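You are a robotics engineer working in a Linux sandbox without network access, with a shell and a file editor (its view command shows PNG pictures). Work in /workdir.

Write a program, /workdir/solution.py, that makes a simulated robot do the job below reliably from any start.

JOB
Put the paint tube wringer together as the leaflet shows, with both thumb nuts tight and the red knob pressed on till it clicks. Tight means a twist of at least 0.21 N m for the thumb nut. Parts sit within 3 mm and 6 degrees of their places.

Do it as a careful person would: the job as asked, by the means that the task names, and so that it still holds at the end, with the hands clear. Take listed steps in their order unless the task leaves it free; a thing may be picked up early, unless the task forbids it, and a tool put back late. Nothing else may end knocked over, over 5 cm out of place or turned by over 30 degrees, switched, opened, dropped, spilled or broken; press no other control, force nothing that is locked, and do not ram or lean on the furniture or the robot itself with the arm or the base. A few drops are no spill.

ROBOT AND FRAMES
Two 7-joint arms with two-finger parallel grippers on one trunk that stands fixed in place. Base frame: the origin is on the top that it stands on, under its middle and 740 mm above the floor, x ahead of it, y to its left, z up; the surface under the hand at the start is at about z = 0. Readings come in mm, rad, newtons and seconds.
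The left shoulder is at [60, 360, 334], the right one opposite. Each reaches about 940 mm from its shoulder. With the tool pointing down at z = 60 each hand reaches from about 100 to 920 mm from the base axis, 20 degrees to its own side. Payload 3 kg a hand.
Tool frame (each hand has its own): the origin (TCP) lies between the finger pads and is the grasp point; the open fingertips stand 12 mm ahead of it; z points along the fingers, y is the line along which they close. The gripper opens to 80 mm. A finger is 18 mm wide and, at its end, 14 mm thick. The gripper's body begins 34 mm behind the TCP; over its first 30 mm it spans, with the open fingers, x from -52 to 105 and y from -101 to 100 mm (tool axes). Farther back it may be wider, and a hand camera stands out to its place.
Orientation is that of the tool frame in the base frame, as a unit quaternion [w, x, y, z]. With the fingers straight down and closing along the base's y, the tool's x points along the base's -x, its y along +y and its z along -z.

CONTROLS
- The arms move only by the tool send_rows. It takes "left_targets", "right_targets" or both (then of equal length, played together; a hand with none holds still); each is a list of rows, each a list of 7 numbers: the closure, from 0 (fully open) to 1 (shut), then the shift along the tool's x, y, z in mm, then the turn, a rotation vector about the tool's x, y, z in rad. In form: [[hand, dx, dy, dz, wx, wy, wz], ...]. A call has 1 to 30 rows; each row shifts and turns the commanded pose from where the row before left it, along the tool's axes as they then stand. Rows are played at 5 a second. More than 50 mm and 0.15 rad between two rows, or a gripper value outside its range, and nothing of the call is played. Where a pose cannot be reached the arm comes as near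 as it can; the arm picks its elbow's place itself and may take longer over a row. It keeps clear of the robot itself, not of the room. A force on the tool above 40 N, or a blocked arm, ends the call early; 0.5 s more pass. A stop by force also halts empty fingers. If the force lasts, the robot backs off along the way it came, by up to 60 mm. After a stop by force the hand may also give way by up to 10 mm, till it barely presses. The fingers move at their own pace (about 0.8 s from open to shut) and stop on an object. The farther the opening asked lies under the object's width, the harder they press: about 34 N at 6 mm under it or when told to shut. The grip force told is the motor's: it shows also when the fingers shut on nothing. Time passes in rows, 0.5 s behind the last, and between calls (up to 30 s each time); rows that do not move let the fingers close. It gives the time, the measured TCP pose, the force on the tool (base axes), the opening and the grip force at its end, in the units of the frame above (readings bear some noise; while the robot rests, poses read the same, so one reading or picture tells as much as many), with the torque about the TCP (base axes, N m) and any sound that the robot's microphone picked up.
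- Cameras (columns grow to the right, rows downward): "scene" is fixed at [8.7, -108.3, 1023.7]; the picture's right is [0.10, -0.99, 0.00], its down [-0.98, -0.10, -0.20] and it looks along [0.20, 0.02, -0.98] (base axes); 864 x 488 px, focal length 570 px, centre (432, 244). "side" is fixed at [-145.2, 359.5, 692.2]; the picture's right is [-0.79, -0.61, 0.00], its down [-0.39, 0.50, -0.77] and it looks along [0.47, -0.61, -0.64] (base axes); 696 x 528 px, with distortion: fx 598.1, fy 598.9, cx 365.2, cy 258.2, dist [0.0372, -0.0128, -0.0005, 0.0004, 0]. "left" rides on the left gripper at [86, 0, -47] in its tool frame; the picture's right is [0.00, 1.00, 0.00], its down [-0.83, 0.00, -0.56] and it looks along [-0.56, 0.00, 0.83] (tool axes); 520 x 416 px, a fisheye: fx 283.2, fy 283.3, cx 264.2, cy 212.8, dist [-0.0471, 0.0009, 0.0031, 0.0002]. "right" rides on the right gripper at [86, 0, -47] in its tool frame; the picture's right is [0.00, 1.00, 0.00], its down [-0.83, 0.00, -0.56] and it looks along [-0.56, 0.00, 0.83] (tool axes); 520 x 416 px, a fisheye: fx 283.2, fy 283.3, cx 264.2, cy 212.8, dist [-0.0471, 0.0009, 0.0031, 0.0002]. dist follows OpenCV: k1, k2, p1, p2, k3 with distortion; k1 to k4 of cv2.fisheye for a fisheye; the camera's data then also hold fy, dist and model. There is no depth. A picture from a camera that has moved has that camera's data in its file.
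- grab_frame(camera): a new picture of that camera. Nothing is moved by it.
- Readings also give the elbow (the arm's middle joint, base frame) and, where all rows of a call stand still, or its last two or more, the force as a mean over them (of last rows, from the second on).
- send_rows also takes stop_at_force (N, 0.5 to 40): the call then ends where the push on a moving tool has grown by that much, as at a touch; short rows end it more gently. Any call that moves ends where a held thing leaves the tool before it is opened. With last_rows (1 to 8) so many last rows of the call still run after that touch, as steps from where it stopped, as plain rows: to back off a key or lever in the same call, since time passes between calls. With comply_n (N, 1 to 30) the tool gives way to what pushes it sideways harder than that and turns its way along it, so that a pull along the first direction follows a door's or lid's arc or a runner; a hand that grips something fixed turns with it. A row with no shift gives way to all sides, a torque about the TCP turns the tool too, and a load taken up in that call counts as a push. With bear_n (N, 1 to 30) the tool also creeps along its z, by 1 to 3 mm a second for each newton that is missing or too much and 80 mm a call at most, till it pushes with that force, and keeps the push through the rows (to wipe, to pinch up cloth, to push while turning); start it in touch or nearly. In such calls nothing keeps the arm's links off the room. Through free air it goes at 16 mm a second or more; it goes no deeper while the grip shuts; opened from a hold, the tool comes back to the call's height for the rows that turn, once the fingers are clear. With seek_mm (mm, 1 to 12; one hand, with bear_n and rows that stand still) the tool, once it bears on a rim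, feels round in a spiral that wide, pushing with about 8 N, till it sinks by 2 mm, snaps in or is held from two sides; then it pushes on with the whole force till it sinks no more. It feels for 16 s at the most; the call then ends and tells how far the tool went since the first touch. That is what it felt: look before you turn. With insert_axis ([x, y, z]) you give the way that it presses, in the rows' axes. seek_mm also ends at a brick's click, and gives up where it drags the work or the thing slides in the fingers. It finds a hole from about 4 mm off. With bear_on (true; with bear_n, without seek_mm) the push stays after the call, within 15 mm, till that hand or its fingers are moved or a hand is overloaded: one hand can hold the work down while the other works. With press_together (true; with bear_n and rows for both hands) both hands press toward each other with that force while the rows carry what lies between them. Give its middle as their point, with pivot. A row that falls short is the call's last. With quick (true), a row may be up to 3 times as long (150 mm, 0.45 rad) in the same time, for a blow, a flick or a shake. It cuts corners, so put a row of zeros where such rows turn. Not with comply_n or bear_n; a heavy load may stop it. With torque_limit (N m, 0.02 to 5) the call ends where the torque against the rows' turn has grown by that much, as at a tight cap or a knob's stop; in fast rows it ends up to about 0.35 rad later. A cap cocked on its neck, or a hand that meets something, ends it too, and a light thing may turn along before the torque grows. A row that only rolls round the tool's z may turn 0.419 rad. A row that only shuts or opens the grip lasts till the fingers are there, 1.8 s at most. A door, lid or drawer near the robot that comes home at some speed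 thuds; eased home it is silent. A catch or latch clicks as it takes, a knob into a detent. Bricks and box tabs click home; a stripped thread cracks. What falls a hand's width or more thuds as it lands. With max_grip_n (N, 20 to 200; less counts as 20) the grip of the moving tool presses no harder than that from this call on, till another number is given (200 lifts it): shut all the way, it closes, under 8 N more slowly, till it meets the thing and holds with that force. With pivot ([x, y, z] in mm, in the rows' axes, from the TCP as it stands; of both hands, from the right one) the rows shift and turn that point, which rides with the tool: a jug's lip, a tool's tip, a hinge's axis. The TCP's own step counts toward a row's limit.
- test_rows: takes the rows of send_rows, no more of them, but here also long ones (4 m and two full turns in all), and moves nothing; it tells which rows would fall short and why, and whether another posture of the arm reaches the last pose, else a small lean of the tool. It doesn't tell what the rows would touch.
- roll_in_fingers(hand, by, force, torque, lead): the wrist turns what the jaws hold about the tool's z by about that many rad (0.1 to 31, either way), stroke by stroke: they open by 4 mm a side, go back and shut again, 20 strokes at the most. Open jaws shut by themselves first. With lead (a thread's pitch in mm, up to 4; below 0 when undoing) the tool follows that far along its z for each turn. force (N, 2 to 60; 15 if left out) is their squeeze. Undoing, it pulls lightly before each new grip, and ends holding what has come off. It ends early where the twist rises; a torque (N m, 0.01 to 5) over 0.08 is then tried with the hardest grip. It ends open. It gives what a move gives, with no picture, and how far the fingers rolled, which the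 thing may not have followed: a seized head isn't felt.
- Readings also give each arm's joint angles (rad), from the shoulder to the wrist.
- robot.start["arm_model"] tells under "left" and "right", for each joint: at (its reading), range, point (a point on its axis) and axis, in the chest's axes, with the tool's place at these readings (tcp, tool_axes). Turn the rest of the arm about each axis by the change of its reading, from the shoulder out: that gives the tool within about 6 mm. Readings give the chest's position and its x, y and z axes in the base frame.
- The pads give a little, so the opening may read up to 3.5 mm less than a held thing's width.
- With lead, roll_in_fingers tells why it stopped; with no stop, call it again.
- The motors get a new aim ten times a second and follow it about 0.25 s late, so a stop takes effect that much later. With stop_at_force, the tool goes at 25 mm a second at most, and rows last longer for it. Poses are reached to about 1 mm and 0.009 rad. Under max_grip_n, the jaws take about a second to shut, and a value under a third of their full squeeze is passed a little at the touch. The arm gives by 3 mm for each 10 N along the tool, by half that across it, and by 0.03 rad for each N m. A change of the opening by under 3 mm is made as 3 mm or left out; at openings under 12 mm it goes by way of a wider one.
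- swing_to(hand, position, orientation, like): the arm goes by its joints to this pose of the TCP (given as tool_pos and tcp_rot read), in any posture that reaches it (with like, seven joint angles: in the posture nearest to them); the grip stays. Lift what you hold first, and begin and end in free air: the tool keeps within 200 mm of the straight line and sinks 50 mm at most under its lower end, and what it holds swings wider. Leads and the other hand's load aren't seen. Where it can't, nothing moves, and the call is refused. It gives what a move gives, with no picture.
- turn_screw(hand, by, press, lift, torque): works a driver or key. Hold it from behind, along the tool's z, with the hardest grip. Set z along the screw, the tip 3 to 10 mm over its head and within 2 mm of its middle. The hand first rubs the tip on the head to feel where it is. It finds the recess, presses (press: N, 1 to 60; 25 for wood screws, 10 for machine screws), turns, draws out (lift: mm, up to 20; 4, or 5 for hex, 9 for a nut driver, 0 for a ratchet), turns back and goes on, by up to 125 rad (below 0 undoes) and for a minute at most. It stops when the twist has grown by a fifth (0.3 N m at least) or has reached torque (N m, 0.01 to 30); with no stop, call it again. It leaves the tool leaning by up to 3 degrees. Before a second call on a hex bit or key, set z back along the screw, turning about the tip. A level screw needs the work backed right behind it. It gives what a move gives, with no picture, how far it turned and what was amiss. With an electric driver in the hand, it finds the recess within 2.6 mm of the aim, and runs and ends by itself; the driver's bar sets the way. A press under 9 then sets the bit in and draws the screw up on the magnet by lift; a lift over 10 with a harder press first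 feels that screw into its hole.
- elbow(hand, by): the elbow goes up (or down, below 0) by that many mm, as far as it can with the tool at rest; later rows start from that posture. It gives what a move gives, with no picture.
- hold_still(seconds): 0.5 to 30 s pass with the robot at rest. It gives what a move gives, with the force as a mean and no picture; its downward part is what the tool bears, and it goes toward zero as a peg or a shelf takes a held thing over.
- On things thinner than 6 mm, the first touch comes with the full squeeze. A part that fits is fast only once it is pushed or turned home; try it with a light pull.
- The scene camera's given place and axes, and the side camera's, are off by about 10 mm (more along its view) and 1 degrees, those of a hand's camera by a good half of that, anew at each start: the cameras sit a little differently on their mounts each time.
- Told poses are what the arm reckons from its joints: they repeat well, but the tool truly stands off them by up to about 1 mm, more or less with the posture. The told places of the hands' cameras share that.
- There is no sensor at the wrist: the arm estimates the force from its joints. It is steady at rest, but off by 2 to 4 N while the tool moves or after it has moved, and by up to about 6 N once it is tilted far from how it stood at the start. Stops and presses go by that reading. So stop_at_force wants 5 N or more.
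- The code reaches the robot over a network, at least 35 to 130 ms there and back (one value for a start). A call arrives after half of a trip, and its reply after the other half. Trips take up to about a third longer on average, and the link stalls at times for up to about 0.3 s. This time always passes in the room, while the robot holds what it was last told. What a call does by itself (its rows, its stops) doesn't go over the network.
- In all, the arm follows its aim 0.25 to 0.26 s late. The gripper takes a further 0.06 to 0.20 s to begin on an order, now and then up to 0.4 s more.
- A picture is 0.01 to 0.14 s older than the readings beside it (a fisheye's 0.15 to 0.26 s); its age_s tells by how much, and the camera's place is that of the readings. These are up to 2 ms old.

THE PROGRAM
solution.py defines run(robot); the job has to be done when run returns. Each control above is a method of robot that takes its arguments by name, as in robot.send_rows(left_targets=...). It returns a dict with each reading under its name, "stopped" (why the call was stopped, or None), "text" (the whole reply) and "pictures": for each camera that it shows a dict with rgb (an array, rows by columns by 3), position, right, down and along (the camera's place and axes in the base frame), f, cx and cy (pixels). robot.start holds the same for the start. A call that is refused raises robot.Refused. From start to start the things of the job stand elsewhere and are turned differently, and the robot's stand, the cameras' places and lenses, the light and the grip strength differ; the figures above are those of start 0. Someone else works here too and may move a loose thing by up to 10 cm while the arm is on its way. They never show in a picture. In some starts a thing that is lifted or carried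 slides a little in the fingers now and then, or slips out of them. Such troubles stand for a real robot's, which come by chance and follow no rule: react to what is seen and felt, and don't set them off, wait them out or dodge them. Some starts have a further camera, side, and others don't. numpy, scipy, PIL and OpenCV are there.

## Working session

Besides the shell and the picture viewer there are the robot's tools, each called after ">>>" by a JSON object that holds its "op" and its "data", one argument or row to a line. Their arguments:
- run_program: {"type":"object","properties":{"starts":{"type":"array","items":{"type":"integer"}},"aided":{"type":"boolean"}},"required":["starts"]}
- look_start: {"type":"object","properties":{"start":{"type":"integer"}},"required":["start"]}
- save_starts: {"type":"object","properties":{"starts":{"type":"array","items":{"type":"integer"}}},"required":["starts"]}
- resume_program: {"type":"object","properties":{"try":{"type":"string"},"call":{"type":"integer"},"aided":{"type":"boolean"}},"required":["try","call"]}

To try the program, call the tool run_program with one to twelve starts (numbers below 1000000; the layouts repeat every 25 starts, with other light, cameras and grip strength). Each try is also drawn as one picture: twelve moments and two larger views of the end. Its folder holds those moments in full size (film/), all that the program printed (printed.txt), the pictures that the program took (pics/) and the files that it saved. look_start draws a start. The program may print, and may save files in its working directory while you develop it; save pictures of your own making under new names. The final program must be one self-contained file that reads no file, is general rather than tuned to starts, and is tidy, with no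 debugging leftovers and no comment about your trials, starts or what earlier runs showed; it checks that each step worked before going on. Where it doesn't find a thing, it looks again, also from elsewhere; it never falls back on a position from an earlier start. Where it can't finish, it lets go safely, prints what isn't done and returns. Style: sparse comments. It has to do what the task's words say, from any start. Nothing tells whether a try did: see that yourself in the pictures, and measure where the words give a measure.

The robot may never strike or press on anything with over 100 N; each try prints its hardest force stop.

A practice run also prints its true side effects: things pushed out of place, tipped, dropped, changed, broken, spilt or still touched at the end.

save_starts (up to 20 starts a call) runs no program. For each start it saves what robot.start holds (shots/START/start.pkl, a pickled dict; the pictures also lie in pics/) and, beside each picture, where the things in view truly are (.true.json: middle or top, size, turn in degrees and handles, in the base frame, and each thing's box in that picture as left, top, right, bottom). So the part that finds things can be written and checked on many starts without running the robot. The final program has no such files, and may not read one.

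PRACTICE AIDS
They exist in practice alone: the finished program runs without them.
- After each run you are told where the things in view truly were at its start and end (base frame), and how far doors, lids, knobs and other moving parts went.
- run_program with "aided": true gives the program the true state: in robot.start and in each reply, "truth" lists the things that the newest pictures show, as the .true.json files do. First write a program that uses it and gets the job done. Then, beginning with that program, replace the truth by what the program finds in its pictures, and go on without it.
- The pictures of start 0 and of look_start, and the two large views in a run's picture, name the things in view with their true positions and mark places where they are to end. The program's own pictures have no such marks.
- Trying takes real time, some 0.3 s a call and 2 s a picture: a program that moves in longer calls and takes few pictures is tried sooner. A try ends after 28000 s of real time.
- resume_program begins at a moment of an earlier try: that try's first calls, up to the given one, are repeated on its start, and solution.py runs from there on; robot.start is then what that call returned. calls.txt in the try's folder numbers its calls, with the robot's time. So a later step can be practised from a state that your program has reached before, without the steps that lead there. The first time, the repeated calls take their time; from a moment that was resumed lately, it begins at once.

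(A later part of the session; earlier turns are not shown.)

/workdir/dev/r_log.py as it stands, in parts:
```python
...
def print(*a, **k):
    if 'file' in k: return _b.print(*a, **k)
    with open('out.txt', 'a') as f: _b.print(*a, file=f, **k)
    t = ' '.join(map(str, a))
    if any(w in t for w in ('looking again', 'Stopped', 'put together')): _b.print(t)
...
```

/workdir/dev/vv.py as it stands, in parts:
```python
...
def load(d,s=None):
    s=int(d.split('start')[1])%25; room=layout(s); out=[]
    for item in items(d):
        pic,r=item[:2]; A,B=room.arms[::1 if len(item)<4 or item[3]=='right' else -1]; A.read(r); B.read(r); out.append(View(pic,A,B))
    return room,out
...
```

```bash
cd /workdir; cat src/j_job.py; cat dev/r_log.py
```

```text
# ---------------------------------------------------------------- the job

PITCH = 1.0
RUN_DOWN_TORQUE = 0.25
NIP_TORQUES = (0.42, 0.33, 0.27)


def plane_along(point, normal, direction):
    """Axes at a point with z along the normal and y as near as can be to the direction."""
    x = np.cross(direction, normal)
    x /= np.linalg.norm(x)
    return pose(point, np.array([x, np.cross(normal, x), normal]).T)


def squared(in_hand):
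    """The closing fingers turn a part till its nearest axis lies along their way."""
    axis = in_hand[:3, np.abs(in_hand[1, :3]).argmax()]
    return nudge(np.r_[0, 0, 0, np.cross(axis, EY) * np.sign(axis[1])]) @ in_hand


def short_of(arm, target, way):
    return (target - arm.tool)[:3, 3] @ way


def slide(arm, target, way, short, force):
    """Moves the hand along the way till it is that far short of the target, or meets something."""
    arm.move(shift(*(short_of(arm, target, way) - short) * way) @ arm.tool, speed=15, stop_at_force=force)


class Job(Scout):
    def shifts_of(self, parts, room):
        """Ways to take any of the parts, to put it down more handily and nearer to the right way up."""
        picks = []
        for turning, (arm, toll), part in product((True, False), ((self.right, 11), (self.left, 13)), parts):
            stage, rest = part.kind.lie(part.place)
            toll += 10 * (stage + part.shifts) + 14 * (not turning)
            if (turning or stage) and all(move.cost > toll + 4 for move in picks):
                self.park(room.other(arm))
                if turning:
                    rest = next(better for lower, better in part.kind.rests if lower == max(stage - 1, 0))
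                for move in shift_picks(room, arm, part, rest, self.random):
                    move.cost += toll
                    picks.append(move)
        return cheapest(picks)

    def hemmed_in(self):
        """Ways to take a part from beside the frame that would be hard to get at once the wringer has grown."""
        room, kinds = self.room, [kind for kind, _ in STEPS]
        for part in room.loose():
            turn_at = kinds.index(part.kind)
            if turn_at and not part.cleared and np.linalg.norm((part.place - room.frame)[:2, 3]) < 170:
                later = copy.copy(room)
                later.parts = ([Part(kind, room.frame @ seat) for kind, seat in STEPS[:turn_at + (kinds.count(part.kind) > 1)]]
                               + [other for other in room.parts if kinds.index(other.kind) >= turn_at])
                cost = min((move.cost for move in self.shifts_of([part], later)), default=np.inf)
                picks = self.shifts_of([part], room) if cost > 19 else []
                print('hemmed', part.kind.name, round(cost, 1), picks and round(picks[0].cost, 1))  # dbg
                if picks and picks[0].cost < cost - 2:
                    return picks
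                part.cleared = True
        return []

    def choose(self, kind, seat):
        """The best ways to take a part of this kind straight to its seat, or else to shift it or another."""
        room = self.room
        parts = [part for part in room.loose() if part.kind is kind]
        self.grips, picks = {}, self.hemmed_in() if room.parts == room.loose() else []
        if picks:
            return picks
        for arm, toll in ((self.right, 0), (self.left, 3)):
            self.park(room.other(arm))
            self.grips[arm] = [(cost + toll, *rest) for cost, *rest in seat_grips(room, arm, parts[0], seat)]
            for part in parts:
                picks += direct_picks(room, arm, part, part.place, self.grips[arm])
            if picks and cheapest(picks)[0].cost < 11 + 10 * min(part.shifts for part in parts):
                return cheapest(picks)
        if any(self.grips.values()):
            picks += self.shifts_of(parts, room)
        if not picks:
            self.grips = {}
            points = [part.middle for part in parts] + [room.frame[:3, 3]]
            picks = self.shifts_of([other for other in room.loose() if other not in parts and not other.shifts
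                                    and np.linalg.norm(other.middle - points, axis=1).min() < 130], room)
        if not picks:
            raise Failed(f'no hand can get at the {kind.name}')
        return cheapest(picks)

    def hover(self, picks):
        """Goes over a part and looks at it again. Returns the move, or None if that has to be planned anew."""
        room, arm = self.room, picks[0].arm
        self.park(room.other(arm))
        if not arm.calibrated:
            self.calibrate(arm)
        arm.open_to(picks[0].opening)
        move = self.travel(arm, [move for move in picks if move.arm is arm and move.opening == picks[0].opening])
        part, kind, blockers = move.part, move.part.kind, room.things(move.part, holders=False)
        self.focus, view = part.middle, self.look(arm)
        print(kind.name, arm.side, 'direct' if move.rest is None else 'shift', round(move.cost, 1), 'at', arm.reply['clock'])  # dbg
        if not view.shows(kind.shape, move.place, blockers):
            view = self.view_of(arm, part.middle, heading(arm.tool), 100, blockers)
            self.travel(arm, [move])
        place, score = locate(kind.shape, kind.colour, move.place, [view], blockers, square(10), 12)
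        print(f'  above: {score:.2f}', twist(inverse(move.place) @ place).round(2))  # dbg
        moved = max(apart(place, move.place)) > 3.5
        if score < (CERTAIN if moved else SURE):
            room.parts.remove(part)
            raise Failed(f'the {kind.name} is not where it was')
        self.note(part, place)
        move.view = view
        return None if moved else move

    def take(self, move):
        arm, part, kind = move.arm, move.part, move.part.kind
        place, blockers = part.place, self.room.things(part, holders=False)
        arm.settle_at(pose(move.lift) @ place @ move.hold, 100, 0.6)
        arm.feel_to(place @ move.hold)
        view = self.look(arm)
        if view.shows(kind.shape, place, blockers):
            place, _ = fit(kind.shape, place, [move.view, view], blockers, (2, 2, 1.5, 0.3, 0.3, 2), 6)
            place, edges = fit(kind.shape, place, [view], blockers, (0.5, 0.5, 0.5, 0.3, 0.3, 1), 3)
            print(f'  down: {edges:.2f}', twist(inverse(part.place) @ place).round(2))  # dbg
            if edges < 0.55 and likeness(kind.shape, kind.colour, place, [view], blockers)[1][0] < 0.25:
                raise Failed(f'the {kind.name} is not between the fingers')
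            if apart(arm.tool, place @ move.hold)[0] > 0.5:
                arm.move(place @ move.hold, speed=25, stop_at_force=8)
        arm.in_hand = arm.as_taken = squared(inverse(arm.tool) @ place)
        arm.open_to(0)
        arm.play(arm.still(2))
        if not max(move.width - 5, 1) < arm.width < (move.width + 3 if move.rest is None else move.opening - 1):
            raise Failed(f'the fingers did not close well on the {kind.name}')
        arm.held, arm.held_width = part, arm.width
        arm.back_out()
        self.check_grip(arm)

    def check_grip(self, arm):
        part = arm.held
        if arm.width < arm.held_width - min(4, arm.held_width / 2):
            arm.held = None
            self.lose(part, arm.tool[:3, 3])
            raise Failed(f'the {part.kind.name} slipped out of the fingers')

    def lose(self, part, near):
        self.room.parts.remove(part)
        self.tumbled.add(part.kind)
        self.focus = near

    def inspect_load(self, arm, view):
        """Finds how the held part sits in the fingers, where it may have slid or turned."""
        self.check_grip(arm)
        kind, tool, blockers = arm.held.kind, view.tool, self.room.things()
        if not view.shows(kind.shape, tool @ arm.in_hand, blockers):
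            return
        pivot = plane_along(carry(tool, (0, 0, 5)), tool[:3, 1], -EZ)
        # From so close, bright parts mirror their surroundings, and only edges count.
        place, score = judge(kind.shape, None, tool @ arm.in_hand, [view], blockers, (0.7, 1, 1, 0.6, 0.6, 1), 3, pivot)
        for span, angle, gain in (((-2, 2, -2, 12), 14, 0.05), ((-6, 6, -6, 14), 40, 0.15)):
            slid, better = locate(kind.shape, None, tool @ arm.as_taken, [view], blockers, span, angle,
                                  (0.7, 4, 1.2, 0.8, 0.8, angle / 3), pivot)
            print(f'  in hand: {score:.2f}/{better:.2f}', end='')  # dbg
            if better > score + gain:
                place, score = slid, better
            if score > 0.78:
                break
        if score < 0.6:
            raise Failed(f'the {kind.name} has moved in the fingers')
        arm.in_hand = inverse(tool) @ place
        print('', (arm.in_hand[:3, 3] - arm.as_taken[:3, 3]).round(1), np.degrees(rotvec(arm.in_hand[:3, :3] @ arm.as_taken[:3, :3].T)).round(1), end='')  # dbg

    def align(self, arm, seat):
        """Places the held part and the frame from one picture, and returns the frame's place."""
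        room, view = self.room, self.look(arm)
        self.inspect_load(arm, view)
        blockers = room.things(frame=False) + arm.held.kind.boxes.at(arm.tool @ arm.in_hand, 1.5)
        frame, share = fit(FRAME_SHAPE, room.frame, [view], blockers, (1.5, 1.5, 1.5, 0.2, 0.2, 0.4), 4, room.frame @ seat)
        print(f'  frame: {share:.2f}', twist(inverse(room.frame) @ frame)[:3].round(1))  # dbg
        return frame if share > 0.3 else room.frame

    def let_go(self, arm, play):
        arm.open_to(min(arm.width + 1 + play, 80))
        arm.play(arm.still(2))
        arm.held = None

    def put_down(self, arm, rest, choosy):
        room, part, kind = self.room, arm.held, arm.held.kind
        moves = put_moves(room, arm, part, rest, inverse(arm.in_hand), arm.width, arm.q)
        if choosy and kind.stage(rest) == 0:
            for move in moves[:12]:
                move.cost += min((pick.cost for each, grips in self.grips.items()
                                  for pick in direct_picks(room, each, part, move.place, grips)), default=30)
            moves = cheapest(moves[:12])
        move = self.travel(arm, moves)
        place = move.path[-1] @ arm.in_hand
        with contextlib.suppress(Failed):
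            self.inspect_load(arm, self.look(arm))
        if not arm.held:
            raise Failed(f'the {kind.name} slipped out of the fingers')
        arm.way_out.append(arm.tool)
        arm.move(shift(z=-2) @ place @ inverse(arm.in_hand), speed=50, stop_at_force=6)
        print('  put down', (arm.tool @ arm.in_hand - place)[:3, 3].round(1), move.place[:3, 3].round())  # dbg
        if choosy and (arm.tool @ arm.in_hand - place)[2, 3] > 4:
            room.clutter += kind.boxes.at(move.place, 15)
            raise Failed(f'something lies under the {kind.name}')
        self.let_go(arm, 8)
        arm.back_out()
        turned = kind.stage(part.place) > 0
        part.place, part.lift, part.shifts, part.cleared = move.place, LIFT * EZ, part.shifts + 1, True
        view, blockers, score = self.look(arm), room.things(part), 1
        if view.shows(kind.shape, part.place, blockers):
            part.place, score = locate(kind.shape, kind.colour, move.place, [view], blockers, square(10), 45)
            print(f'  lies: {score:.2f}', twist(inverse(move.place) @ part.place).round(2))  # dbg
        if turned or score < CERTAIN:
            self.lose(part, move.place[:3, 3])
            raise Failed(f'the {kind.name} may not lie as it was put down')

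    def present(self, arm, seat):
        """Brings the held part up to its seat. Returns where the tool has to go from there, and which way."""
        room, hold = self.room, inverse(arm.in_hand)
        choices = (seat_moves(room, arm, arm.held, seat, spin(hold[:3, 1], tilt) @ hold, arm.width + 1, 0)
                   for tilt in (0, 1.5, -1.5, 3, -3))
        move = self.travel(arm, next(filter(None, choices), []))
        *approach, release = [inverse(room.frame) @ tool @ arm.in_hand for tool in move.path]
        frame = self.align(arm, seat)
        for place in approach[1:]:
            arm.feel_to(frame @ place @ inverse(arm.in_hand))
        frame = self.align(arm, seat)
        arm.settle_at(frame @ approach[-1] @ inverse(arm.in_hand), 20, 0.3)
        arm.way_out.append(arm.tool)
        arm.held.place = room.frame @ seat
        way = frame[:3, :3] @ (release - approach[-1])[:3, 3]
        return frame @ release @ inverse(arm.in_hand), way / np.linalg.norm(way)

    def mount(self, arm, seat):
        part = arm.held
        engage = {NUT: self.start_nut, KNOB: self.press_on}.get(part.kind, self.slide_in)
        for tries_left in (2, 1, 0):
            try:
                target, way = self.present(arm, seat)
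                engage(arm, target, way)
                break
            except Failed as trouble:
                print(' ', trouble)  # dbg
                if not (tries_left and arm.held):
                    raise
                self.check_grip(arm)
                arm.back_out()
                arm.move(shift(z=25) @ arm.tool, speed=50, stop_at_force=15)
                self.inspect_load(arm, self.look(arm))
        if part.kind is NUT:
            self.tighten(arm, target, way)
        else:
            self.let_go(arm, 6)
        arm.back_out()
        # The nut's twist and the knob's click have already told that they are home.
        if part.kind not in (NUT, KNOB) and not self.is_seated(arm, part, LIKELY):
            raise Failed(f'the {part.kind.name} does not sit in its place')
        part.mounted = True

    def slide_in(self, arm, target, way):
        # A part that is let go above its seat meets nothing that it could be pressed against.
        beyond = 0 if apart(target @ arm.in_hand, arm.held.place)[0] > 3 else 2
        for _ in range(4):
            before = short_of(arm, target, way)
            slide(arm, target, way, -beyond, 14)
            print('  in:', bool(arm.reply['stopped']), (arm.tool - target)[:3, 3].round(1), arm.force)  # dbg
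            self.check_grip(arm)
            if short_of(arm, target, way) > max(1.5, before - 1):
                arm.press(way, 12, 3)
                print('  seek:', (arm.tool - target)[:3, 3].round(1), tail(arm))  # dbg
            if short_of(arm, target, way) < 1.5:
                return
        if short_of(arm, target, way) > 4:
            raise Failed(f'the {arm.held.kind.name} does not go in')

    def start_nut(self, arm, target, way):
        arm.move(target, speed=15, stop_at_force=6)
        print('  touch:', (arm.tool - target)[:3, 3].round(1), arm.force)  # dbg
        if short_of(arm, target, way) > 8.7:
            arm.press(way, 8, 3)
            print('  seek:', (arm.tool - target)[:3, 3].round(1), tail(arm))  # dbg
        self.check_grip(arm)
        if not 2 < short_of(arm, target, way) < 8.7:
            raise Failed('the thumb nut does not go on its stud')

    def tighten(self, arm, target, way):
        """Runs the nut down and nips it up as hard as the fingers' grip allows."""
        part, arm.held, to_go = arm.held, None, short_of(arm, target, way)
        for _ in range(10):
            reached = arm.roll(by=31, lead=PITCH, torque=RUN_DOWN_TORQUE)
            to_go -= PITCH * arm.reply['fingers rolled'] / (2 * np.pi)
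            # The hand creeps over the strokes, so its height is set anew.
            if to_go < (2.5 if reached else -2):
                slide(arm, target, way, 0.5, 8)
                if any(arm.roll(by=1.2, force=60, torque=torque) for torque in NIP_TORQUES):
                    return
            slide(arm, target, way, 3.5, 8)
        arm.open_to(0)
        if arm.width > arm.held_width / 2:
            raise Stuck('the thumb nut does not get tight')
        self.lose(part, part.middle)
        raise Failed('the thumb nut came off its stud')

    def press_on(self, arm, target, way):
        arm.clicked = False
        arm.move(target, speed=15, stop_at_force=8)
        print('  touch:', (arm.tool - target)[:3, 3].round(1), arm.force)  # dbg
        for _ in range(3):
            arm.press(way, 30, 3)
            print('  press:', (arm.tool - target)[:3, 3].round(1), arm.force, arm.clicked, tail(arm))  # dbg
            self.check_grip(arm)
            if arm.clicked:
                return
        raise Failed('the red knob does not click')

    def is_seated(self, arm, part, least):
        """Looks for a part in its seat. If it is not home, it is noted where it is seen, or else as lost."""
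        room, kind, seated = self.room, part.kind, part.place
        outer, *_, before, last = (room.frame[:3, :3] @ out[:3, 3] for out in kind.entries[0][1])
        blockers, pivot = room.things(part), plane_along(part.middle, room.frame[:3, 0], before - last)
        views, place, score = [self.look(arm)], seated, 0
        for yaws in ((), (0, 130, -130)):
            views = [view for view in views + self.views_of(arm, part.middle, yaws, 110, room.things(part, frame=False))
                     if view.shows(kind.shape, seated, blockers)]
            if views:
                place, score = locate(kind.shape, kind.colour, seated, views, blockers, (-1, 1, -2, 22), 10, (1, 6, 0.7, 1, 2, 4), pivot)
            distance, angle = apart(place, seated)
            print(f'  seated: {score:.2f}', len(views), (place - seated)[:3, 3].round(1), round(angle, 1))  # dbg
            if score > least and distance < 2.8 and angle < 5:
                return True
        part.place, part.lift, self.focus = place, outer, part.middle
        if score < SURE:
            self.lose(part, part.middle)
        return False

    def fell_in(self, kind, seat):
        """Tells whether a part that slipped out over its seat has gone home by itself."""
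        part = Part(kind, self.room.frame @ seat)
        if kind not in self.tumbled or kind not in self.missing() or np.linalg.norm((part.middle - self.focus)[:2]) > 70:
            return False
        self.room.parts.append(part)
        part.mounted = self.is_seated(self.right, part, SURE) and kind not in (NUT, KNOB)
        return part.mounted

    def empty_hands(self):
        self.pause()
        for arm in self.room.arms:
            part = arm.held
            with contextlib.suppress(Failed):
                if part:
                    self.check_grip(arm)
                    arm.back_out()
                    upward = (arm.tool @ arm.in_hand)[2, :3]
                    self.put_down(arm, max((rest for _, rest in part.kind.rests), key=lambda rest: rest[2, :3] @ upward), False)
            if arm.held:
                arm.way_out.append(arm.tool)
                arm.move(shift(z=-arm.tool[2, 3]) @ arm.tool, speed=50, stop_at_force=6)
                self.lose(part, arm.tool[:3, 3])
            if arm.closure == 1:
                self.let_go(arm, 6)
            arm.back_out()

    def recover(self, kind, seat):
        """Gets the hands empty and clear and takes stock anew. Tells whether the step turns out to be done."""
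        self.empty_hands()
        self.park(self.left)
        self.room.surveyed, focus = False, self.focus
        done = self.fell_in(kind, seat)
        views = self.views_of(self.right, focus * [1, 1, 0], (0, 110, -110), 190)
        self.refresh(views)
        self.search(views)
        return done

    def step(self, kind, seat):
        troubled, searches_left = False, 3
        for _ in range(20):
            try:
                if troubled and self.recover(kind, seat):
                    return
                troubled = False
                if all(part.kind is not kind for part in self.room.loose()):
                    if not searches_left:
                        raise Stuck(f'the {kind.name} was not found')
                    searches_left -= 1
                    self.tumbled.add(kind)
                    raise Failed(f'no {kind.name} is in sight')
                move = self.hover(self.choose(kind, seat))
                if move is None:
                    continue
                self.take(move)
                if move.rest is None:
                    return self.mount(move.arm, seat)
                self.put_down(move.arm, move.rest, True)
            except Failed as trouble:
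                print(f'{trouble}; looking again')
                troubled = True
        raise Stuck(f'the {kind.name} could not be mounted')


def tail(arm):  # dbg
    return arm.reply['text'].split('chest axes')[-1].split('\n', 1)[-1].replace('\n', ' | ')[:300]  # dbg
  # dbg
  # dbg
def run(robot):
    job, steps = Job(robot), list(STEPS)
    try:
        job.survey()
        while steps:
            job.step(*steps[0])
            steps.pop(0)
        print('The wringer is put together.')
    except (Failed, Stuck, robot.Refused) as trouble:
        print(f'Stopped, since {trouble}. Not done:', ', '.join(kind.name for kind, _ in steps))
    with contextlib.suppress(Failed, robot.Refused):
        job.empty_hands()
        job.park(job.left)
        job.park(job.right)


import pickle as _pickle, os as _os, time as _time, builtins as _b, traceback as _tb
_views, _short = [], []
def print(*a, **k):
    if 'file' in k: return _b.print(*a, **k)
    with open('out.txt', 'a') as f: _b.print(*a, file=f, **k)
    t = ' '.join(map(str, a))
    if any(w in t for w in ('looking again', 'Stopped', 'put together')): _b.print(t)
def _logged(self, arm):
    reply = self.robot.hold_still(seconds=0.5)
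    for each in self.room.arms: each.read(reply)
    o = self.robot.grab_frame(camera=arm.side); pic = o['pictures'][arm.side]
    r = self.room
    state = dict(lens=arm.lens, frame=r.frame, leaflet=r.leaflet, cradle=r.cradle, chock=r.chock, span=r.span, parts=[(p.kind.name, p.place, p.mounted) for p in r.parts],
                 held=arm.held and r.parts.index(arm.held), in_hand=getattr(arm, 'in_hand', None), call=self.robot.n)
    with open('views.pkl', 'ab') as f:
        _pickle.dump((pic, {k: v for k, v in reply.items() if k != 'pictures'}, o.get('truth'), arm.side, state), f)
    _views.append(0); print(f'#{len(_views) - 1}', end=' ')
    return View(pic, arm, self.room.other(arm))
Scout.look = _logged

class _Spy:
    def __init__(self, robot): self.robot, self.start, self.Refused, self.n = robot, robot.start, robot.Refused, 0
    def __getattr__(self, name):
        def call(**k):
            try: r = getattr(self.robot, name)(**k)
            except self.Refused as e:
                print('R', end=' ')
                with open('log.txt', 'a') as f: print('REFUSED', name, k, e, file=f)
                raise
            self.n += 1
            with open('log.txt', 'a') as f: print(self.n, name, str(k)[-250:], '\n   ', ' | '.join(l for l in r.get('text', '').split('\n') if not l.startswith(('chest', 'left_' if k.get('hand', 'left' if 'left_targets' in k else '') != 'left' else 'right_'))), file=f)
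            if 'heard' in r.get('text', ''): print('<' + r['text'].partition('heard:')[2].partition('\n')[0] + f' @{self.n}>', end=' ')
            return r
        return call

_KINDS = {k.name: k for k, _ in STEPS}
class _P(_pickle.Pickler):
    def persistent_id(self, o):
        return o.name if isinstance(o, Kind) else 'robot' if isinstance(o, _Spy) else 'C:' + o.__name__ if isinstance(o, type) and globals().get(o.__name__) is o and o.__module__ == __name__ else None
class _U(_pickle.Unpickler):
    def persistent_load(self, i): return self.spy if i == 'robot' else globals()[i[2:]] if i.startswith('C:') else _KINDS[i]
_step = Job.step
def _saved(self, kind, seat):
    i = next(i for i, s in enumerate(STEPS) if s[1] is seat)
    with open(f'state{i}.pkl', 'wb') as f: _P(f).dump(self)
    print(f'[step {i} call {self.robot.n} cpu {_time.process_time():.0f}]', end=' ')
    return _step(self, kind, seat)
Job.step = _saved
_recover, _count = Job.recover, []
def _limited(self, *a):
    _count.append(0)
    if len(_count) > 9 + 2 * len(_sab): raise Stuck('too many recoveries (dev)')
    print(f'[recover call {self.robot.n}]', end=' ')
    return _recover(self, *a)
Job.recover = _limited
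_align, _sab = Job.align, {}
if _os.path.exists('/workdir/dev/sabotage.txt'): _sab = eval(open('/workdir/dev/sabotage.txt').read())
def _dropping(self, arm, seat):
    i = next(i for i, s in enumerate(STEPS) if s[1] is seat)
    if _sab.get(i):
        arm.move(shift(*_sab[i].pop(0)) @ arm.tool, speed=50, stop_at_force=8); arm.open_to(arm.width + 14); arm.play(arm.still(4)); arm.open_to(0); arm.play(arm.still(3)); print('[dropped on purpose]', end=' ')
    return _align(self, arm, seat)
Job.align = _dropping
_run = run
def run(robot):
    np.set_printoptions(suppress=True)
    spy = _Spy(robot)
    if not _os.path.exists('/workdir/dev/resume.txt'): return _run(spy)
    d, i, n, *first = open('/workdir/dev/resume.txt').read().split(); spy.n = int(n)
    with open(f'/workdir/runs/{d}/state{i}.pkl', 'rb') as f:
        u = _U(f); u.spy = spy; job = u.load()
    for p in job.room.parts: p.__dict__.setdefault('lift', LIFT * EZ)
    job.pause()
    try:
        for kind, seat in STEPS[int((first or [i])[0]):int(first[1]) if len(first) > 1 else None]: job.step(kind, seat)
    except Stuck as e: print('Stopped', e)
    job.park(job.right)
```

```bash
cd /workdir; sed -n '145,160p' src/f_kinds.py; sed -n 1,40p src/g_view.py; echo ------; grep -n "step 5" -A60 runs/034_start20/out.txt | cut -c1-260
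```

```text
    def __init__(self, kind, place):
        self.kind, self.place, self.lift = kind, place, LIFT * EZ
        self.mounted, self.cleared, self.shifts = False, False, 0

    @property
    def middle(self):
        return carry(self.place, self.kind.shape.middle)


# ---------------------------------------------------------------- pictures

# Limits of greenness and of warmth.
COLOURS = {'table': (0.125, 9, -0.36, 0.12), 'blue': (-0.12, 9, -9, -0.42), 'red': (-9, -0.2, 0.5, 9),
           'brass': (0.12, 9, 0.25, 9), 'grey': (-0.15, 0.11, -0.32, 0.36), 'steel': (-0.16, 0.11, -0.32, 0.54),
           'black': (-0.18, 0.11, -0.32, 0.7)}


def chroma(rgb):
    """Greenness and warmth of each pixel, with the light's cast taken out by way of the green table."""
    red, green, blue = cv2.split(np.log(cv2.GaussianBlur(rgb.astype(np.float32), (0, 0), 0.8) + 20))
    greenness, warmth = green - (red + blue) / 2, red - blue + 0.13
    table = (greenness > 0.15) & (np.abs(warmth) < 0.35)
    return cv2.merge([greenness, warmth - np.float32(np.median(warmth[table]) if table.mean() > 0.02 else 0)])


class View:
    """A picture from a hand camera, with the pose that the arm had."""

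    def __init__(self, picture, arm, other):
        self.arm, self.tool, self.opening = arm, arm.tool, arm.width
        axes = np.array([picture[key] for key in ('right', 'down', 'along')]).T
        self.told = pose(carry(arm.tool, CAMERA_AT), Rotation.from_matrix(axes).as_matrix())
        self.focal = np.array([picture['f'], picture['fy']])
        self.centre = np.array([picture['cx'], picture['cy']])
        self.distortion = np.r_[picture['dist'][::-1], 1]
        self.rgb = picture['rgb']
        self.tones = cv2.GaussianBlur(16 * np.sqrt(self.rgb.astype(np.float32) + 6), (0, 0), 0.6)
        self.chroma = chroma(self.rgb)
        dx, dy = (cv2.Sobel(self.tones, -1, *order) / 8 for order in ((1, 0), (0, 1)))
        tensor = np.stack([(dx * dx).sum(-1), 2 * (dx * dy).sum(-1), (dy * dy).sum(-1)], -1)
        self.lines = cv2.GaussianBlur(tensor / (tensor[..., :1] + tensor[..., 2:] + 36), (0, 0), 0.8)
        self.robot = ((HAND_BODY + finger_boxes(arm.width)).at(arm.tool) + HAND_BODY.at(other.tool)
                     + arm.links() + other.links()).without_near(self.told[:3, 3], 20)

    @property
    def camera(self):
        return self.told @ self.arm.lens

    def pixels(self, local):
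------
51:[step 5 call 241 cpu 63] #36 thumb nut right direct 5.5 at 364.7
52-  above: 0.81 [ 0.08 -1.99  0.   -0.   -0.    0.  ]
53-#37   down: 0.74 [-0.88  0.05  2.64  0.    0.   -0.  ]
54-#38   in hand: 0.88/0.89 [-0.4 -0.4  0.1] [ 0.  -0.6  0. ]  frame: 0.71 [-0.8  0.   0.6]
55-#39   in hand: 0.92/0.92 [-0.8 -0.5  0.4] [-0.1 -1.  -0. ]  frame: 0.75 [-0.7 -0.1  0.5]
56-  touch: [ 0.6 -0.   6.1] [ 0.8 -0.8  0.6]
57-  roll: {'by': 31, 'lead': 1.0, 'torque': 0.25} 120.7 18.5 None
58-  roll: {'by': 31, 'lead': 1.0, 'torque': 0.25} 117.7 15.708 None
59-  roll: {'by': 31, 'lead': 1.0, 'torque': 0.25} 119.8 3.648 the twist at the wrist rose to the torque asked for
60-  roll: {'by': 1.2, 'force': 60, 'torque': 0.42} 118.1 1.204 None
61-  roll: {'by': 1.2, 'force': 60, 'torque': 0.33} 117.9 0.035 the twist at the wrist rose to the torque asked for
62-[step 6 call 285 cpu 66] #40 thumb nut right direct 10.3 at 590.9
63-  above: 0.86 [ 0.17  1.07  0.07  0.   -0.    0.  ]
64-#41   down: 0.03 [-0.59 -0.43  0.05  0.   -0.   -0.  ]
65-the thumb nut is not between the fingers; looking again
66-[recover call 297] #42 #43 #44   gone: thumb nut 0.0
67-thumb nut [(0.9, 123.0, -469.0)]
68-#45 thumb nut right shift 16.1 at 635.4
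69-  above: 0.84 [ 0.36  0.53  0.1   0.   -0.    0.  ]
70-#46   down: 0.34 [-1.5  -0.08  0.83  0.   -0.   -0.  ]
71-R #47   in hand: 0.49/0.83 [-0.9 -0.6 -2.6] [-0.6  0.2  0.2]  put down [ 0.2 -0.7  3. ] [ 350. -448.    0.]
72-#48   lies: 0.81 [3.77 0.14 0.22 0.   0.   0.  ]
73-#49 thumb nut right direct 8.3 at 683.7
74-  above: 0.86 [-0.94 -2.3   0.04  0.   -0.   -0.  ]
75-#50   down: 0.67 [-1.44  0.46  3.27  0.01 -0.   -0.  ]
76-#51   in hand: 0.90/0.90 [-0.2 -0.3  0. ] [-0.1 -0.2  0. ]  frame: 0.72 [-0.2 -0.3  0.6]
77-#52   in hand: 0.90/0.90 [-0.4 -0.4  0.2] [-0.1 -0.2  0. ]  frame: 0.70 [-0.5 -0.3  0.5]
78-  touch: [ 0.1  0.2 10.8] [ 1.1 -0.6  0.5]
79-  seek: [ 0.8 -0.7  5.7] stopped in row 10 (right hand): it sank and bears again, or is held from two sides; the commanded pose is now the measured one
80-  roll: {'by': 31, 'lead': 1.0, 'torque': 0.25} 120.2 20.769 None
81-  roll: {'by': 31, 'lead': 1.0, 'torque': 0.25} 119.7 15.708 None
82-  roll: {'by': 31, 'lead': 1.0, 'torque': 0.25} 120.4 1.518 the twist at the wrist rose to the torque asked for
83-  roll: {'by': 1.2, 'force': 60, 'torque': 0.42} 118.2 0.017 the twist at the wrist rose to the torque asked for
84-[step 7 call 386 cpu 75] #53 tube guide right direct 6.0 at 905.3
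85-  above: 0.88 [-2.46  0.15  0.27  0.   -0.    0.  ]
86-#54   down: 0.82 [ 0.68 -0.15  2.82 -0.    0.   -0.  ]
87-R #55   in hand: 0.88/0.82 [ 0.5 -1.3 -0.2] [0.2 0.4 0.1]  frame: 0.00 [ 0. -0.  0.]
88-#56   frame: 0.98 [-0.2 -0.1  0.6]
89-  in: False [0.  0.5 0.2] [ 1.3 -0.6  7.7]
90-#57   seated: 0.00 0 [0. 0. 0.] 0.0
91-#58 #59 #60   seated: 0.80 3 [-0.2  0.2  3.1] 1.2
92-the tube guide does not sit in its place; looking again
93-[recover call 447] #61 #62 #63   gone: red knob 0.86
94-red knob [(0.86, 262.0, -8.0)]
95-#64 tube guide right direct 4.7 at 1009.9
96-#65   above: 0.73 [ 2.77 -0.8  -0.05 -0.   -0.    0.01]
97-#66 #67   in hand: 0.88/0.92 [2.  0.4 1.2] [ 0.5  0.9 -0.3]  frame: 0.00 [ 0. -0.  0.]
98-#68   frame: 0.00 [ 0. -0.  0.]
99-  in: False [0.5 0.1 0.9] [ 0.3 -0.4 10.3]
100-#69   seated: 0.00 0 [0. 0. 0.] 0.0
101-#70 #71 #72   seated: 0.82 3 [-0.1  0.1  3. ] 0.2
102-the tube guide does not sit in its place; looking again
103-[recover call 523] #73 #74 #75 #76 tube guide right direct 5.1 at 1104.7
104-#77   above: 0.80 [ 2.69 -0.87 -0.09 -0.    0.    0.01]
105-#78 #79   in hand: 0.89/0.93 [ 1.4 -0.1  1.2] [ 0.2  0.4 -0.5]  frame: 0.00 [ 0. -0.  0.]
106-#80   frame: 0.00 [ 0. -0.  0.]
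107-  in: True [ 0.3 -0.1  1.1] [1.4 0.1 2.2]
108-#81   seated: 0.00 0 [0. 0. 0.] 0.0
109-#82 #83 #84   seated: 0.79 3 [-0.6 -0.1  2.4] 1.4
110-[step 8 call 602 cpu 93] #85 red knob right direct 3.5 at 1171.7
111-  above: 0.66 [ 1.   -5.87  0.11  0.   -0.   -0.09]
```

```bash
cd /workdir; cat dev/raw.py dev/s.py dev/z.py dev/e3.py | head -90; grep -h "seated" runs/034_*/out.txt | awk '{$1=$1};1' | sed 's/#[0-9]* //g' | sort | uniq | wc -l; for r in runs/034_start* runs/032_start*; do echo $r $(grep -A12 "step 7" $r/out.txt | grep -E "seated: 0.[1-9]" | sed 's/#[0-9]* //g' | tail -1); done
```

```text
from vv import *
import sys
its=items(sys.argv[1]); ims=[]
for i in sys.argv[2:]:
    im=(255*(its[int(i)][0]['rgb']/255.)**.7).astype(np.uint8).copy(); cv2.putText(im,i,(5,20),0,.6,(255,255,0),2); ims.append(im)
    print(i,its[int(i)][4]['call'],[(t['name'][:9],t['centre'],t['yaw'],t['tilt']) for t in its[int(i)][2] or [] if t['name'] in KN and (t['centre'][2]>30 or t['tilt']>3)])
cam.save('a',cam.grid(ims,min(len(ims),3)))
from vv import *
import sys
d=sys.argv[1]; its=items(d); ims=[]
for i in sys.argv[2:]:
    i=int(i); room,A,v=scene(d,i,its)
    th=[(FRAME_SHAPE,room.frame)]+[(p.kind.shape,v.tool@A.in_hand if p is A.held else p.place) for p in room.parts]
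    im=overlay(v,th,int(520*1.5),(0,0,520,416)); cv2.putText(im,str(i),(5,25),0,.8,(255,255,0),2); ims.append(im)
cam.save('a',cam.grid(ims,2))
from vv import *
import sys
# z.py TRY kindprefix i j ... : zoom on the part; magenta = logged estimate refitted, cyan = truth
d=sys.argv[1]; its=items(d); ims=[]
for i in sys.argv[3:]:
    i=int(i); room,A,v=scene(d,i,its)
    c=[(k,p) for k,p in room.truth if k.name.startswith(sys.argv[2])]
    k,p=min(c,key=lambda x:np.linalg.norm(x[1][:3,3]-v.tool[:3,3]))
    if A.held and A.held.kind is k: p=v.tool@A.in_hand
    bl=room.fixtures()
    q,s=judge(k.shape,k.colour,p,[v],bl,(2,2,1,.3,.3,2),6)
    im=overlay(v,[(k.shape,q)],480,blockers=bl,gam=.5); cv2.putText(im,f'{i} {s:.2f} {(q-p)[:3,3].round(1)}',(5,20),0,.6,(255,255,0),2); ims.append(im)
cam.save('a',cam.grid(ims,4))
from vv import *
import sys,os
# true in-hand motion between the 'down' view and later held views
for d in sys.argv[1:]:
    its=items(d); base=None
    for i,(pic,r,truth,side,st) in enumerate(its):
        if st['held'] is None or truth is None: continue
        name=st['parts'][st['held']][0]; kind=KINDS[name]
        w,x,y,z=r[side+'_tcp_rot']; tool=pose(r[side+'_tool_pos'],Rotation.from_quat([x,y,z,w]).as_matrix())
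        est=tool@st['in_hand']; m=carry(est,kind.shape.middle)
        c=[t for t in truth if KN.get(t['name']) is kind]
        if not c: continue
        t=min(c,key=lambda t:np.linalg.norm(m-t['centre'])); e=np.array(t['centre'])-m
        tilt=np.degrees(np.arccos(np.clip(est[2,1 if kind in (LONG_ROLLER,SHORT_ROLLER,KNOB) else 2],-1,1)))
        dt=min(abs(t['tilt']-tilt),abs(180-t['tilt']-tilt))
        if np.linalg.norm(e)>2.6 or dt>3: print(d,i,name,'world',e.round(1),'tool',(e@tool[:3,:3]).round(1),'tilt',t['tilt'],round(tilt))
67
runs/034_start15 seated: 0.95 3 [ 0.2 -0.3 0.1] 0.4
runs/034_start17 seated: 0.90 3 [ 0.2 0.4 -0.2] 0.7
runs/034_start19 seated: 0.93 3 [-0.3 0.3 0.3] 0.7
runs/034_start20 seated: 0.80 3 [-0.2 0.2 3.1] 1.2
runs/034_start21
runs/034_start22 seated: 0.72 1 [ 0.1 -0.1 1.2] 0.6
runs/034_start23 seated: 0.87 3 [0.4 0.7 0.1] 1.6
runs/034_start24 seated: 0.86 3 [0.2 0.8 0.5] 1.5
runs/034_start4 seated: 0.86 3 [-0.3 0.6 0.1] 0.3
runs/034_start8 seated: 0.87 3 [-0.3 -0.5 0.6] 1.7
runs/032_start14 seated: 0.76 1 [-0. 0.2 0.6] 0.8
runs/032_start16 seated: 0.81 3 [ 0.5 -0.4 0.7] 0.5
runs/032_start2 seated: 0.88 3 [-0.4 -1. 0.9] 1.4
runs/032_start21
runs/032_start3 seated: 0.77 1 [-0.2 -0.5 0.6] 0.3
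runs/032_start4
runs/032_start5 seated: 0.79 1 [-0.3 -0.2 0. ] 0.8
runs/032_start8 seated: 0.87 3 [-0.5 -0.4 1.2] 1.2
```

```bash
cd /workdir/dev; python3 - <<'E'
import pickle
f=open('../runs/034_start20/views.pkl','rb'); V=[]
while True:
    try: V.append(pickle.load(f))
    except EOFError: break
for i in (40,41,42,56,57,58,60,61,64,69,70,72,82,84,85):
    t=V[i][2]
    print(i,[(x['name'],x.get('middle') or x.get('top'),x.get('turn')) for x in t if any(k in x['name'] for k in ('guide','nut'))])
print(V[58][2][:3])
E
```

```text
40 [('tube guide', None, None), ('thumb nut', None, None), ('thumb nut', None, None)]
41 [('tube guide', None, None), ('thumb nut', None, None), ('thumb nut', None, None)]
42 [('tube guide', None, None), ('thumb nut', None, None), ('thumb nut', None, None)]
56 [('tube guide', None, None), ('thumb nut', None, None), ('thumb nut', None, None)]
57 [('tube guide', None, None), ('thumb nut', None, None), ('thumb nut', None, None)]
58 [('tube guide', None, None), ('thumb nut', None, None), ('thumb nut', None, None)]
60 [('tube guide', None, None), ('thumb nut', None, None), ('thumb nut', None, None)]
61 [('tube guide', None, None), ('thumb nut', None, None), ('thumb nut', None, None)]
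64 [('tube guide', None, None), ('thumb nut', None, None), ('thumb nut', None, None)]
69 [('tube guide', None, None), ('thumb nut', None, None), ('thumb nut', None, None)]
70 [('tube guide', None, None), ('thumb nut', None, None), ('thumb nut', None, None)]
72 [('tube guide', None, None), ('thumb nut', None, None), ('thumb nut', None, None)]
82 [('tube guide', None, None), ('thumb nut', None, None), ('thumb nut', None, None)]
84 [('tube guide', None, None), ('thumb nut', None, None), ('thumb nut', None, None)]
85 [('tube guide', None, None), ('thumb nut', None, None), ('thumb nut', None, None)]
[{'name': 'long axle roller', 'centre': [310.0, -259.0, 44.0], 'size': [24.0, 24.0, 118.0], 'yaw': -180.0, 'tilt': 90, 'foot_top_z': [30.0, 58.0]}, {'name': 'short axle roller', 'centre': [310.0, -251.0, 68.0], 'size': [24.0, 24.0, 99.0], 'yaw': 0.0, 'tilt': 90, 'foot_top_z': [52.0, 83.0]}, {'name': 'brass pressure block', 'centre': [310.0, -205.0, 81.0], 'size': [17.0, 18.0, 18.0], 'yaw': -90.0, 'tilt': 1, 'foot_top_z': [72.0, 90.0]}]
```

```bash
cd /workdir/dev; python3 - <<'E'
import pickle
f=open('../runs/034_start20/views.pkl','rb'); V=[]
while True:
    try: V.append(pickle.load(f))
    except EOFError: break
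for i in (39,40,41,42,56,57,58,60,61,64,69,70,72,82,84,85):
    t=V[i][2]
    print(i,[(x['name'][:7],x['centre'],x['yaw'],x['tilt']) for x in t if any(k in x['name'] for k in ('guide','nut','knob'))])
E
python3 raw.py 034_start20 58 59 60 70 71 72
```

```text
39 [('tube gu', [420.0, -252.0, 8.0], -94.0, 0), ('thumb n', [160.0, -561.0, 8.0], -29.0, 0), ('thumb n', [326.0, -205.0, 121.0], 86.0, 1), ('red han', [263.0, -11.0, 29.0], 76.0, 90)]
40 [('tube gu', [420.0, -252.0, 8.0], -94.0, 0), ('thumb n', [160.0, -561.0, 8.0], -29.0, 0), ('thumb n', [327.0, -205.0, 106.0], 52.0, 0), ('red han', [263.0, -11.0, 29.0], 76.0, 90)]
41 [('tube gu', [420.0, -252.0, 8.0], -94.0, 0), ('thumb n', [123.0, -470.0, 8.0], -33.0, 0), ('thumb n', [327.0, -205.0, 106.0], 52.0, 0), ('red han', [263.0, -11.0, 29.0], 76.0, 90)]
42 [('tube gu', [420.0, -252.0, 8.0], -94.0, 0), ('thumb n', [123.0, -470.0, 8.0], -33.0, 0), ('thumb n', [327.0, -205.0, 106.0], 52.0, 0), ('red han', [263.0, -11.0, 29.0], 76.0, 90)]
56 [('tube gu', [267.0, -250.0, 69.0], -90.0, 1), ('thumb n', [293.0, -295.0, 106.0], -177.0, 0), ('thumb n', [327.0, -205.0, 106.0], 52.0, 0), ('red han', [263.0, -11.0, 29.0], 76.0, 90)]
57 [('tube gu', [267.0, -250.0, 58.0], -90.0, 0), ('thumb n', [293.0, -295.0, 106.0], -177.0, 0), ('thumb n', [327.0, -205.0, 106.0], 52.0, 0), ('red han', [263.0, -11.0, 29.0], 76.0, 90)]
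58 [('tube gu', [267.0, -250.0, 58.0], -90.0, 0), ('thumb n', [293.0, -295.0, 106.0], -177.0, 0), ('thumb n', [327.0, -205.0, 106.0], 52.0, 0), ('red han', [263.0, -11.0, 29.0], 76.0, 90)]
60 [('tube gu', [267.0, -250.0, 58.0], -90.0, 0), ('thumb n', [293.0, -295.0, 106.0], -177.0, 0), ('thumb n', [327.0, -205.0, 106.0], 52.0, 0), ('red han', [263.0, -11.0, 29.0], 76.0, 90)]
61 [('tube gu', [267.0, -250.0, 58.0], -90.0, 0), ('thumb n', [293.0, -295.0, 106.0], -177.0, 0), ('thumb n', [327.0, -205.0, 106.0], 52.0, 0), ('red han', [263.0, -11.0, 29.0], 76.0, 90)]
64 [('tube gu', [267.0, -250.0, 58.0], -90.0, 0), ('thumb n', [293.0, -295.0, 106.0], -177.0, 0), ('thumb n', [327.0, -205.0, 106.0], 52.0, 0), ('red han', [263.0, -11.0, 29.0], 76.0, 90)]
69 [('tube gu', [267.0, -250.0, 58.0], -90.0, 0), ('thumb n', [293.0, -295.0, 106.0], -177.0, 0), ('thumb n', [327.0, -205.0, 106.0], 52.0, 0), ('red han', [263.0, -11.0, 29.0], 76.0, 90)]
70 [('tube gu', [267.0, -250.0, 58.0], -90.0, 0), ('thumb n', [293.0, -295.0, 106.0], -177.0, 0), ('thumb n', [327.0, -205.0, 106.0], 52.0, 0), ('red han', [263.0, -11.0, 29.0], 76.0, 90)]
72 [('tube gu', [267.0, -250.0, 58.0], -90.0, 0), ('thumb n', [293.0, -295.0, 106.0], -177.0, 0), ('thumb n', [327.0, -205.0, 106.0], 52.0, 0), ('red han', [263.0, -11.0, 29.0], 76.0, 90)]
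82 [('tube gu', [267.0, -250.0, 58.0], -90.0, 0), ('thumb n', [293.0, -295.0, 106.0], -177.0, 0), ('thumb n', [327.0, -205.0, 106.0], 52.0, 0), ('red han', [263.0, -11.0, 29.0], 76.0, 90)]
84 [('tube gu', [267.0, -250.0, 58.0], -90.0, 0), ('thumb n', [293.0, -295.0, 106.0], -177.0, 0), ('thumb n', [327.0, -205.0, 106.0], 52.0, 0), ('red han', [263.0, -11.0, 29.0], 76.0, 90)]
85 [('tube gu', [267.0, -250.0, 58.0], -90.0, 0), ('thumb n', [293.0, -295.0, 106.0], -177.0, 0), ('thumb n', [327.0, -205.0, 106.0], 52.0, 0), ('red han', [263.0, -11.0, 29.0], 76.0, 90)]
58 433 [('long axle', [310.0, -259.0, 44.0], -180.0, 90), ('short axl', [310.0, -251.0, 68.0], 0.0, 90), ('brass pre', [310.0, -205.0, 81.0], -90.0, 1), ('brass pre', [310.0, -295.0, 81.0], 90.0, 1), ('bridge pl', [311.0, -250.0, 95.0], 90.0, 0), ('tube guid', [267.0, -250.0, 58.0], -90.0, 0), ('thumb nut', [293.0, -295.0, 106.0], -177.0, 0), ('thumb nut', [327.0, -205.0, 106.0], 52.0, 0), ('red hand ', [263.0, -11.0, 29.0], 76.0, 90)]
59 440 [('long axle', [310.0, -259.0, 44.0], -180.0, 90), ('short axl', [310.0, -251.0, 68.0], 0.0, 90), ('brass pre', [310.0, -205.0, 81.0], -90.0, 1), ('brass pre', [310.0, -295.0, 81.0], 90.0, 1), ('bridge pl', [311.0, -250.0, 95.0], 90.0, 0), ('tube guid', [267.0, -250.0, 58.0], -90.0, 0), ('thumb nut', [293.0, -295.0, 106.0], -177.0, 0), ('thumb nut', [327.0, -205.0, 106.0], 52.0, 0), ('red hand ', [263.0, -11.0, 29.0], 76.0, 90)]
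60 447 [('long axle', [310.0, -259.0, 44.0], -180.0, 90), ('short axl', [310.0, -251.0, 68.0], 0.0, 90), ('brass pre', [310.0, -205.0, 81.0], -90.0, 1), ('brass pre', [310.0, -295.0, 81.0], 90.0, 1), ('bridge pl', [311.0, -250.0, 95.0], 90.0, 0), ('tube guid', [267.0, -250.0, 58.0], -90.0, 0), ('thumb nut', [293.0, -295.0, 106.0], -177.0, 0), ('thumb nut', [327.0, -205.0, 106.0], 52.0, 0), ('red hand ', [263.0, -11.0, 29.0], 76.0, 90)]
70 510 [('long axle', [310.0, -259.0, 44.0], -180.0, 90), ('short axl', [310.0, -251.0, 68.0], 0.0, 90), ('brass pre', [310.0, -205.0, 81.0], -90.0, 1), ('brass pre', [310.0, -295.0, 81.0], 90.0, 1), ('bridge pl', [311.0, -250.0, 95.0], 90.0, 0), ('tube guid', [267.0, -250.0, 58.0], -90.0, 0), ('thumb nut', [293.0, -295.0, 106.0], -177.0, 0), ('thumb nut', [327.0, -205.0, 106.0], 52.0, 0), ('red hand ', [263.0, -11.0, 29.0], 76.0, 90)]
71 517 [('long axle', [310.0, -259.0, 44.0], -180.0, 90), ('short axl', [310.0, -251.0, 68.0], 0.0, 90), ('brass pre', [310.0, -205.0, 81.0], -90.0, 1), ('brass pre', [310.0, -295.0, 81.0], 90.0, 1), ('bridge pl', [311.0, -250.0, 95.0], 90.0, 0), ('tube guid', [267.0, -250.0, 58.0], -90.0, 0), ('thumb nut', [293.0, -295.0, 106.0], -177.0, 0), ('thumb nut', [327.0, -205.0, 106.0], 52.0, 0), ('red hand ', [263.0, -11.0, 29.0], 76.0, 90)]
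72 523 [('long axle', [310.0, -259.0, 44.0], -180.0, 90), ('short axl', [310.0, -251.0, 68.0], 0.0, 90), ('brass pre', [310.0, -205.0, 81.0], -90.0, 1), ('brass pre', [310.0, -295.0, 81.0], 90.0, 1), ('bridge pl', [311.0, -250.0, 95.0], 90.0, 0), ('tube guid', [267.0, -250.0, 58.0], -90.0, 0), ('thumb nut', [293.0, -295.0, 106.0], -177.0, 0), ('thumb nut', [327.0, -205.0, 106.0], 52.0, 0), ('red hand ', [263.0, -11.0, 29.0], 76.0, 90)]
```

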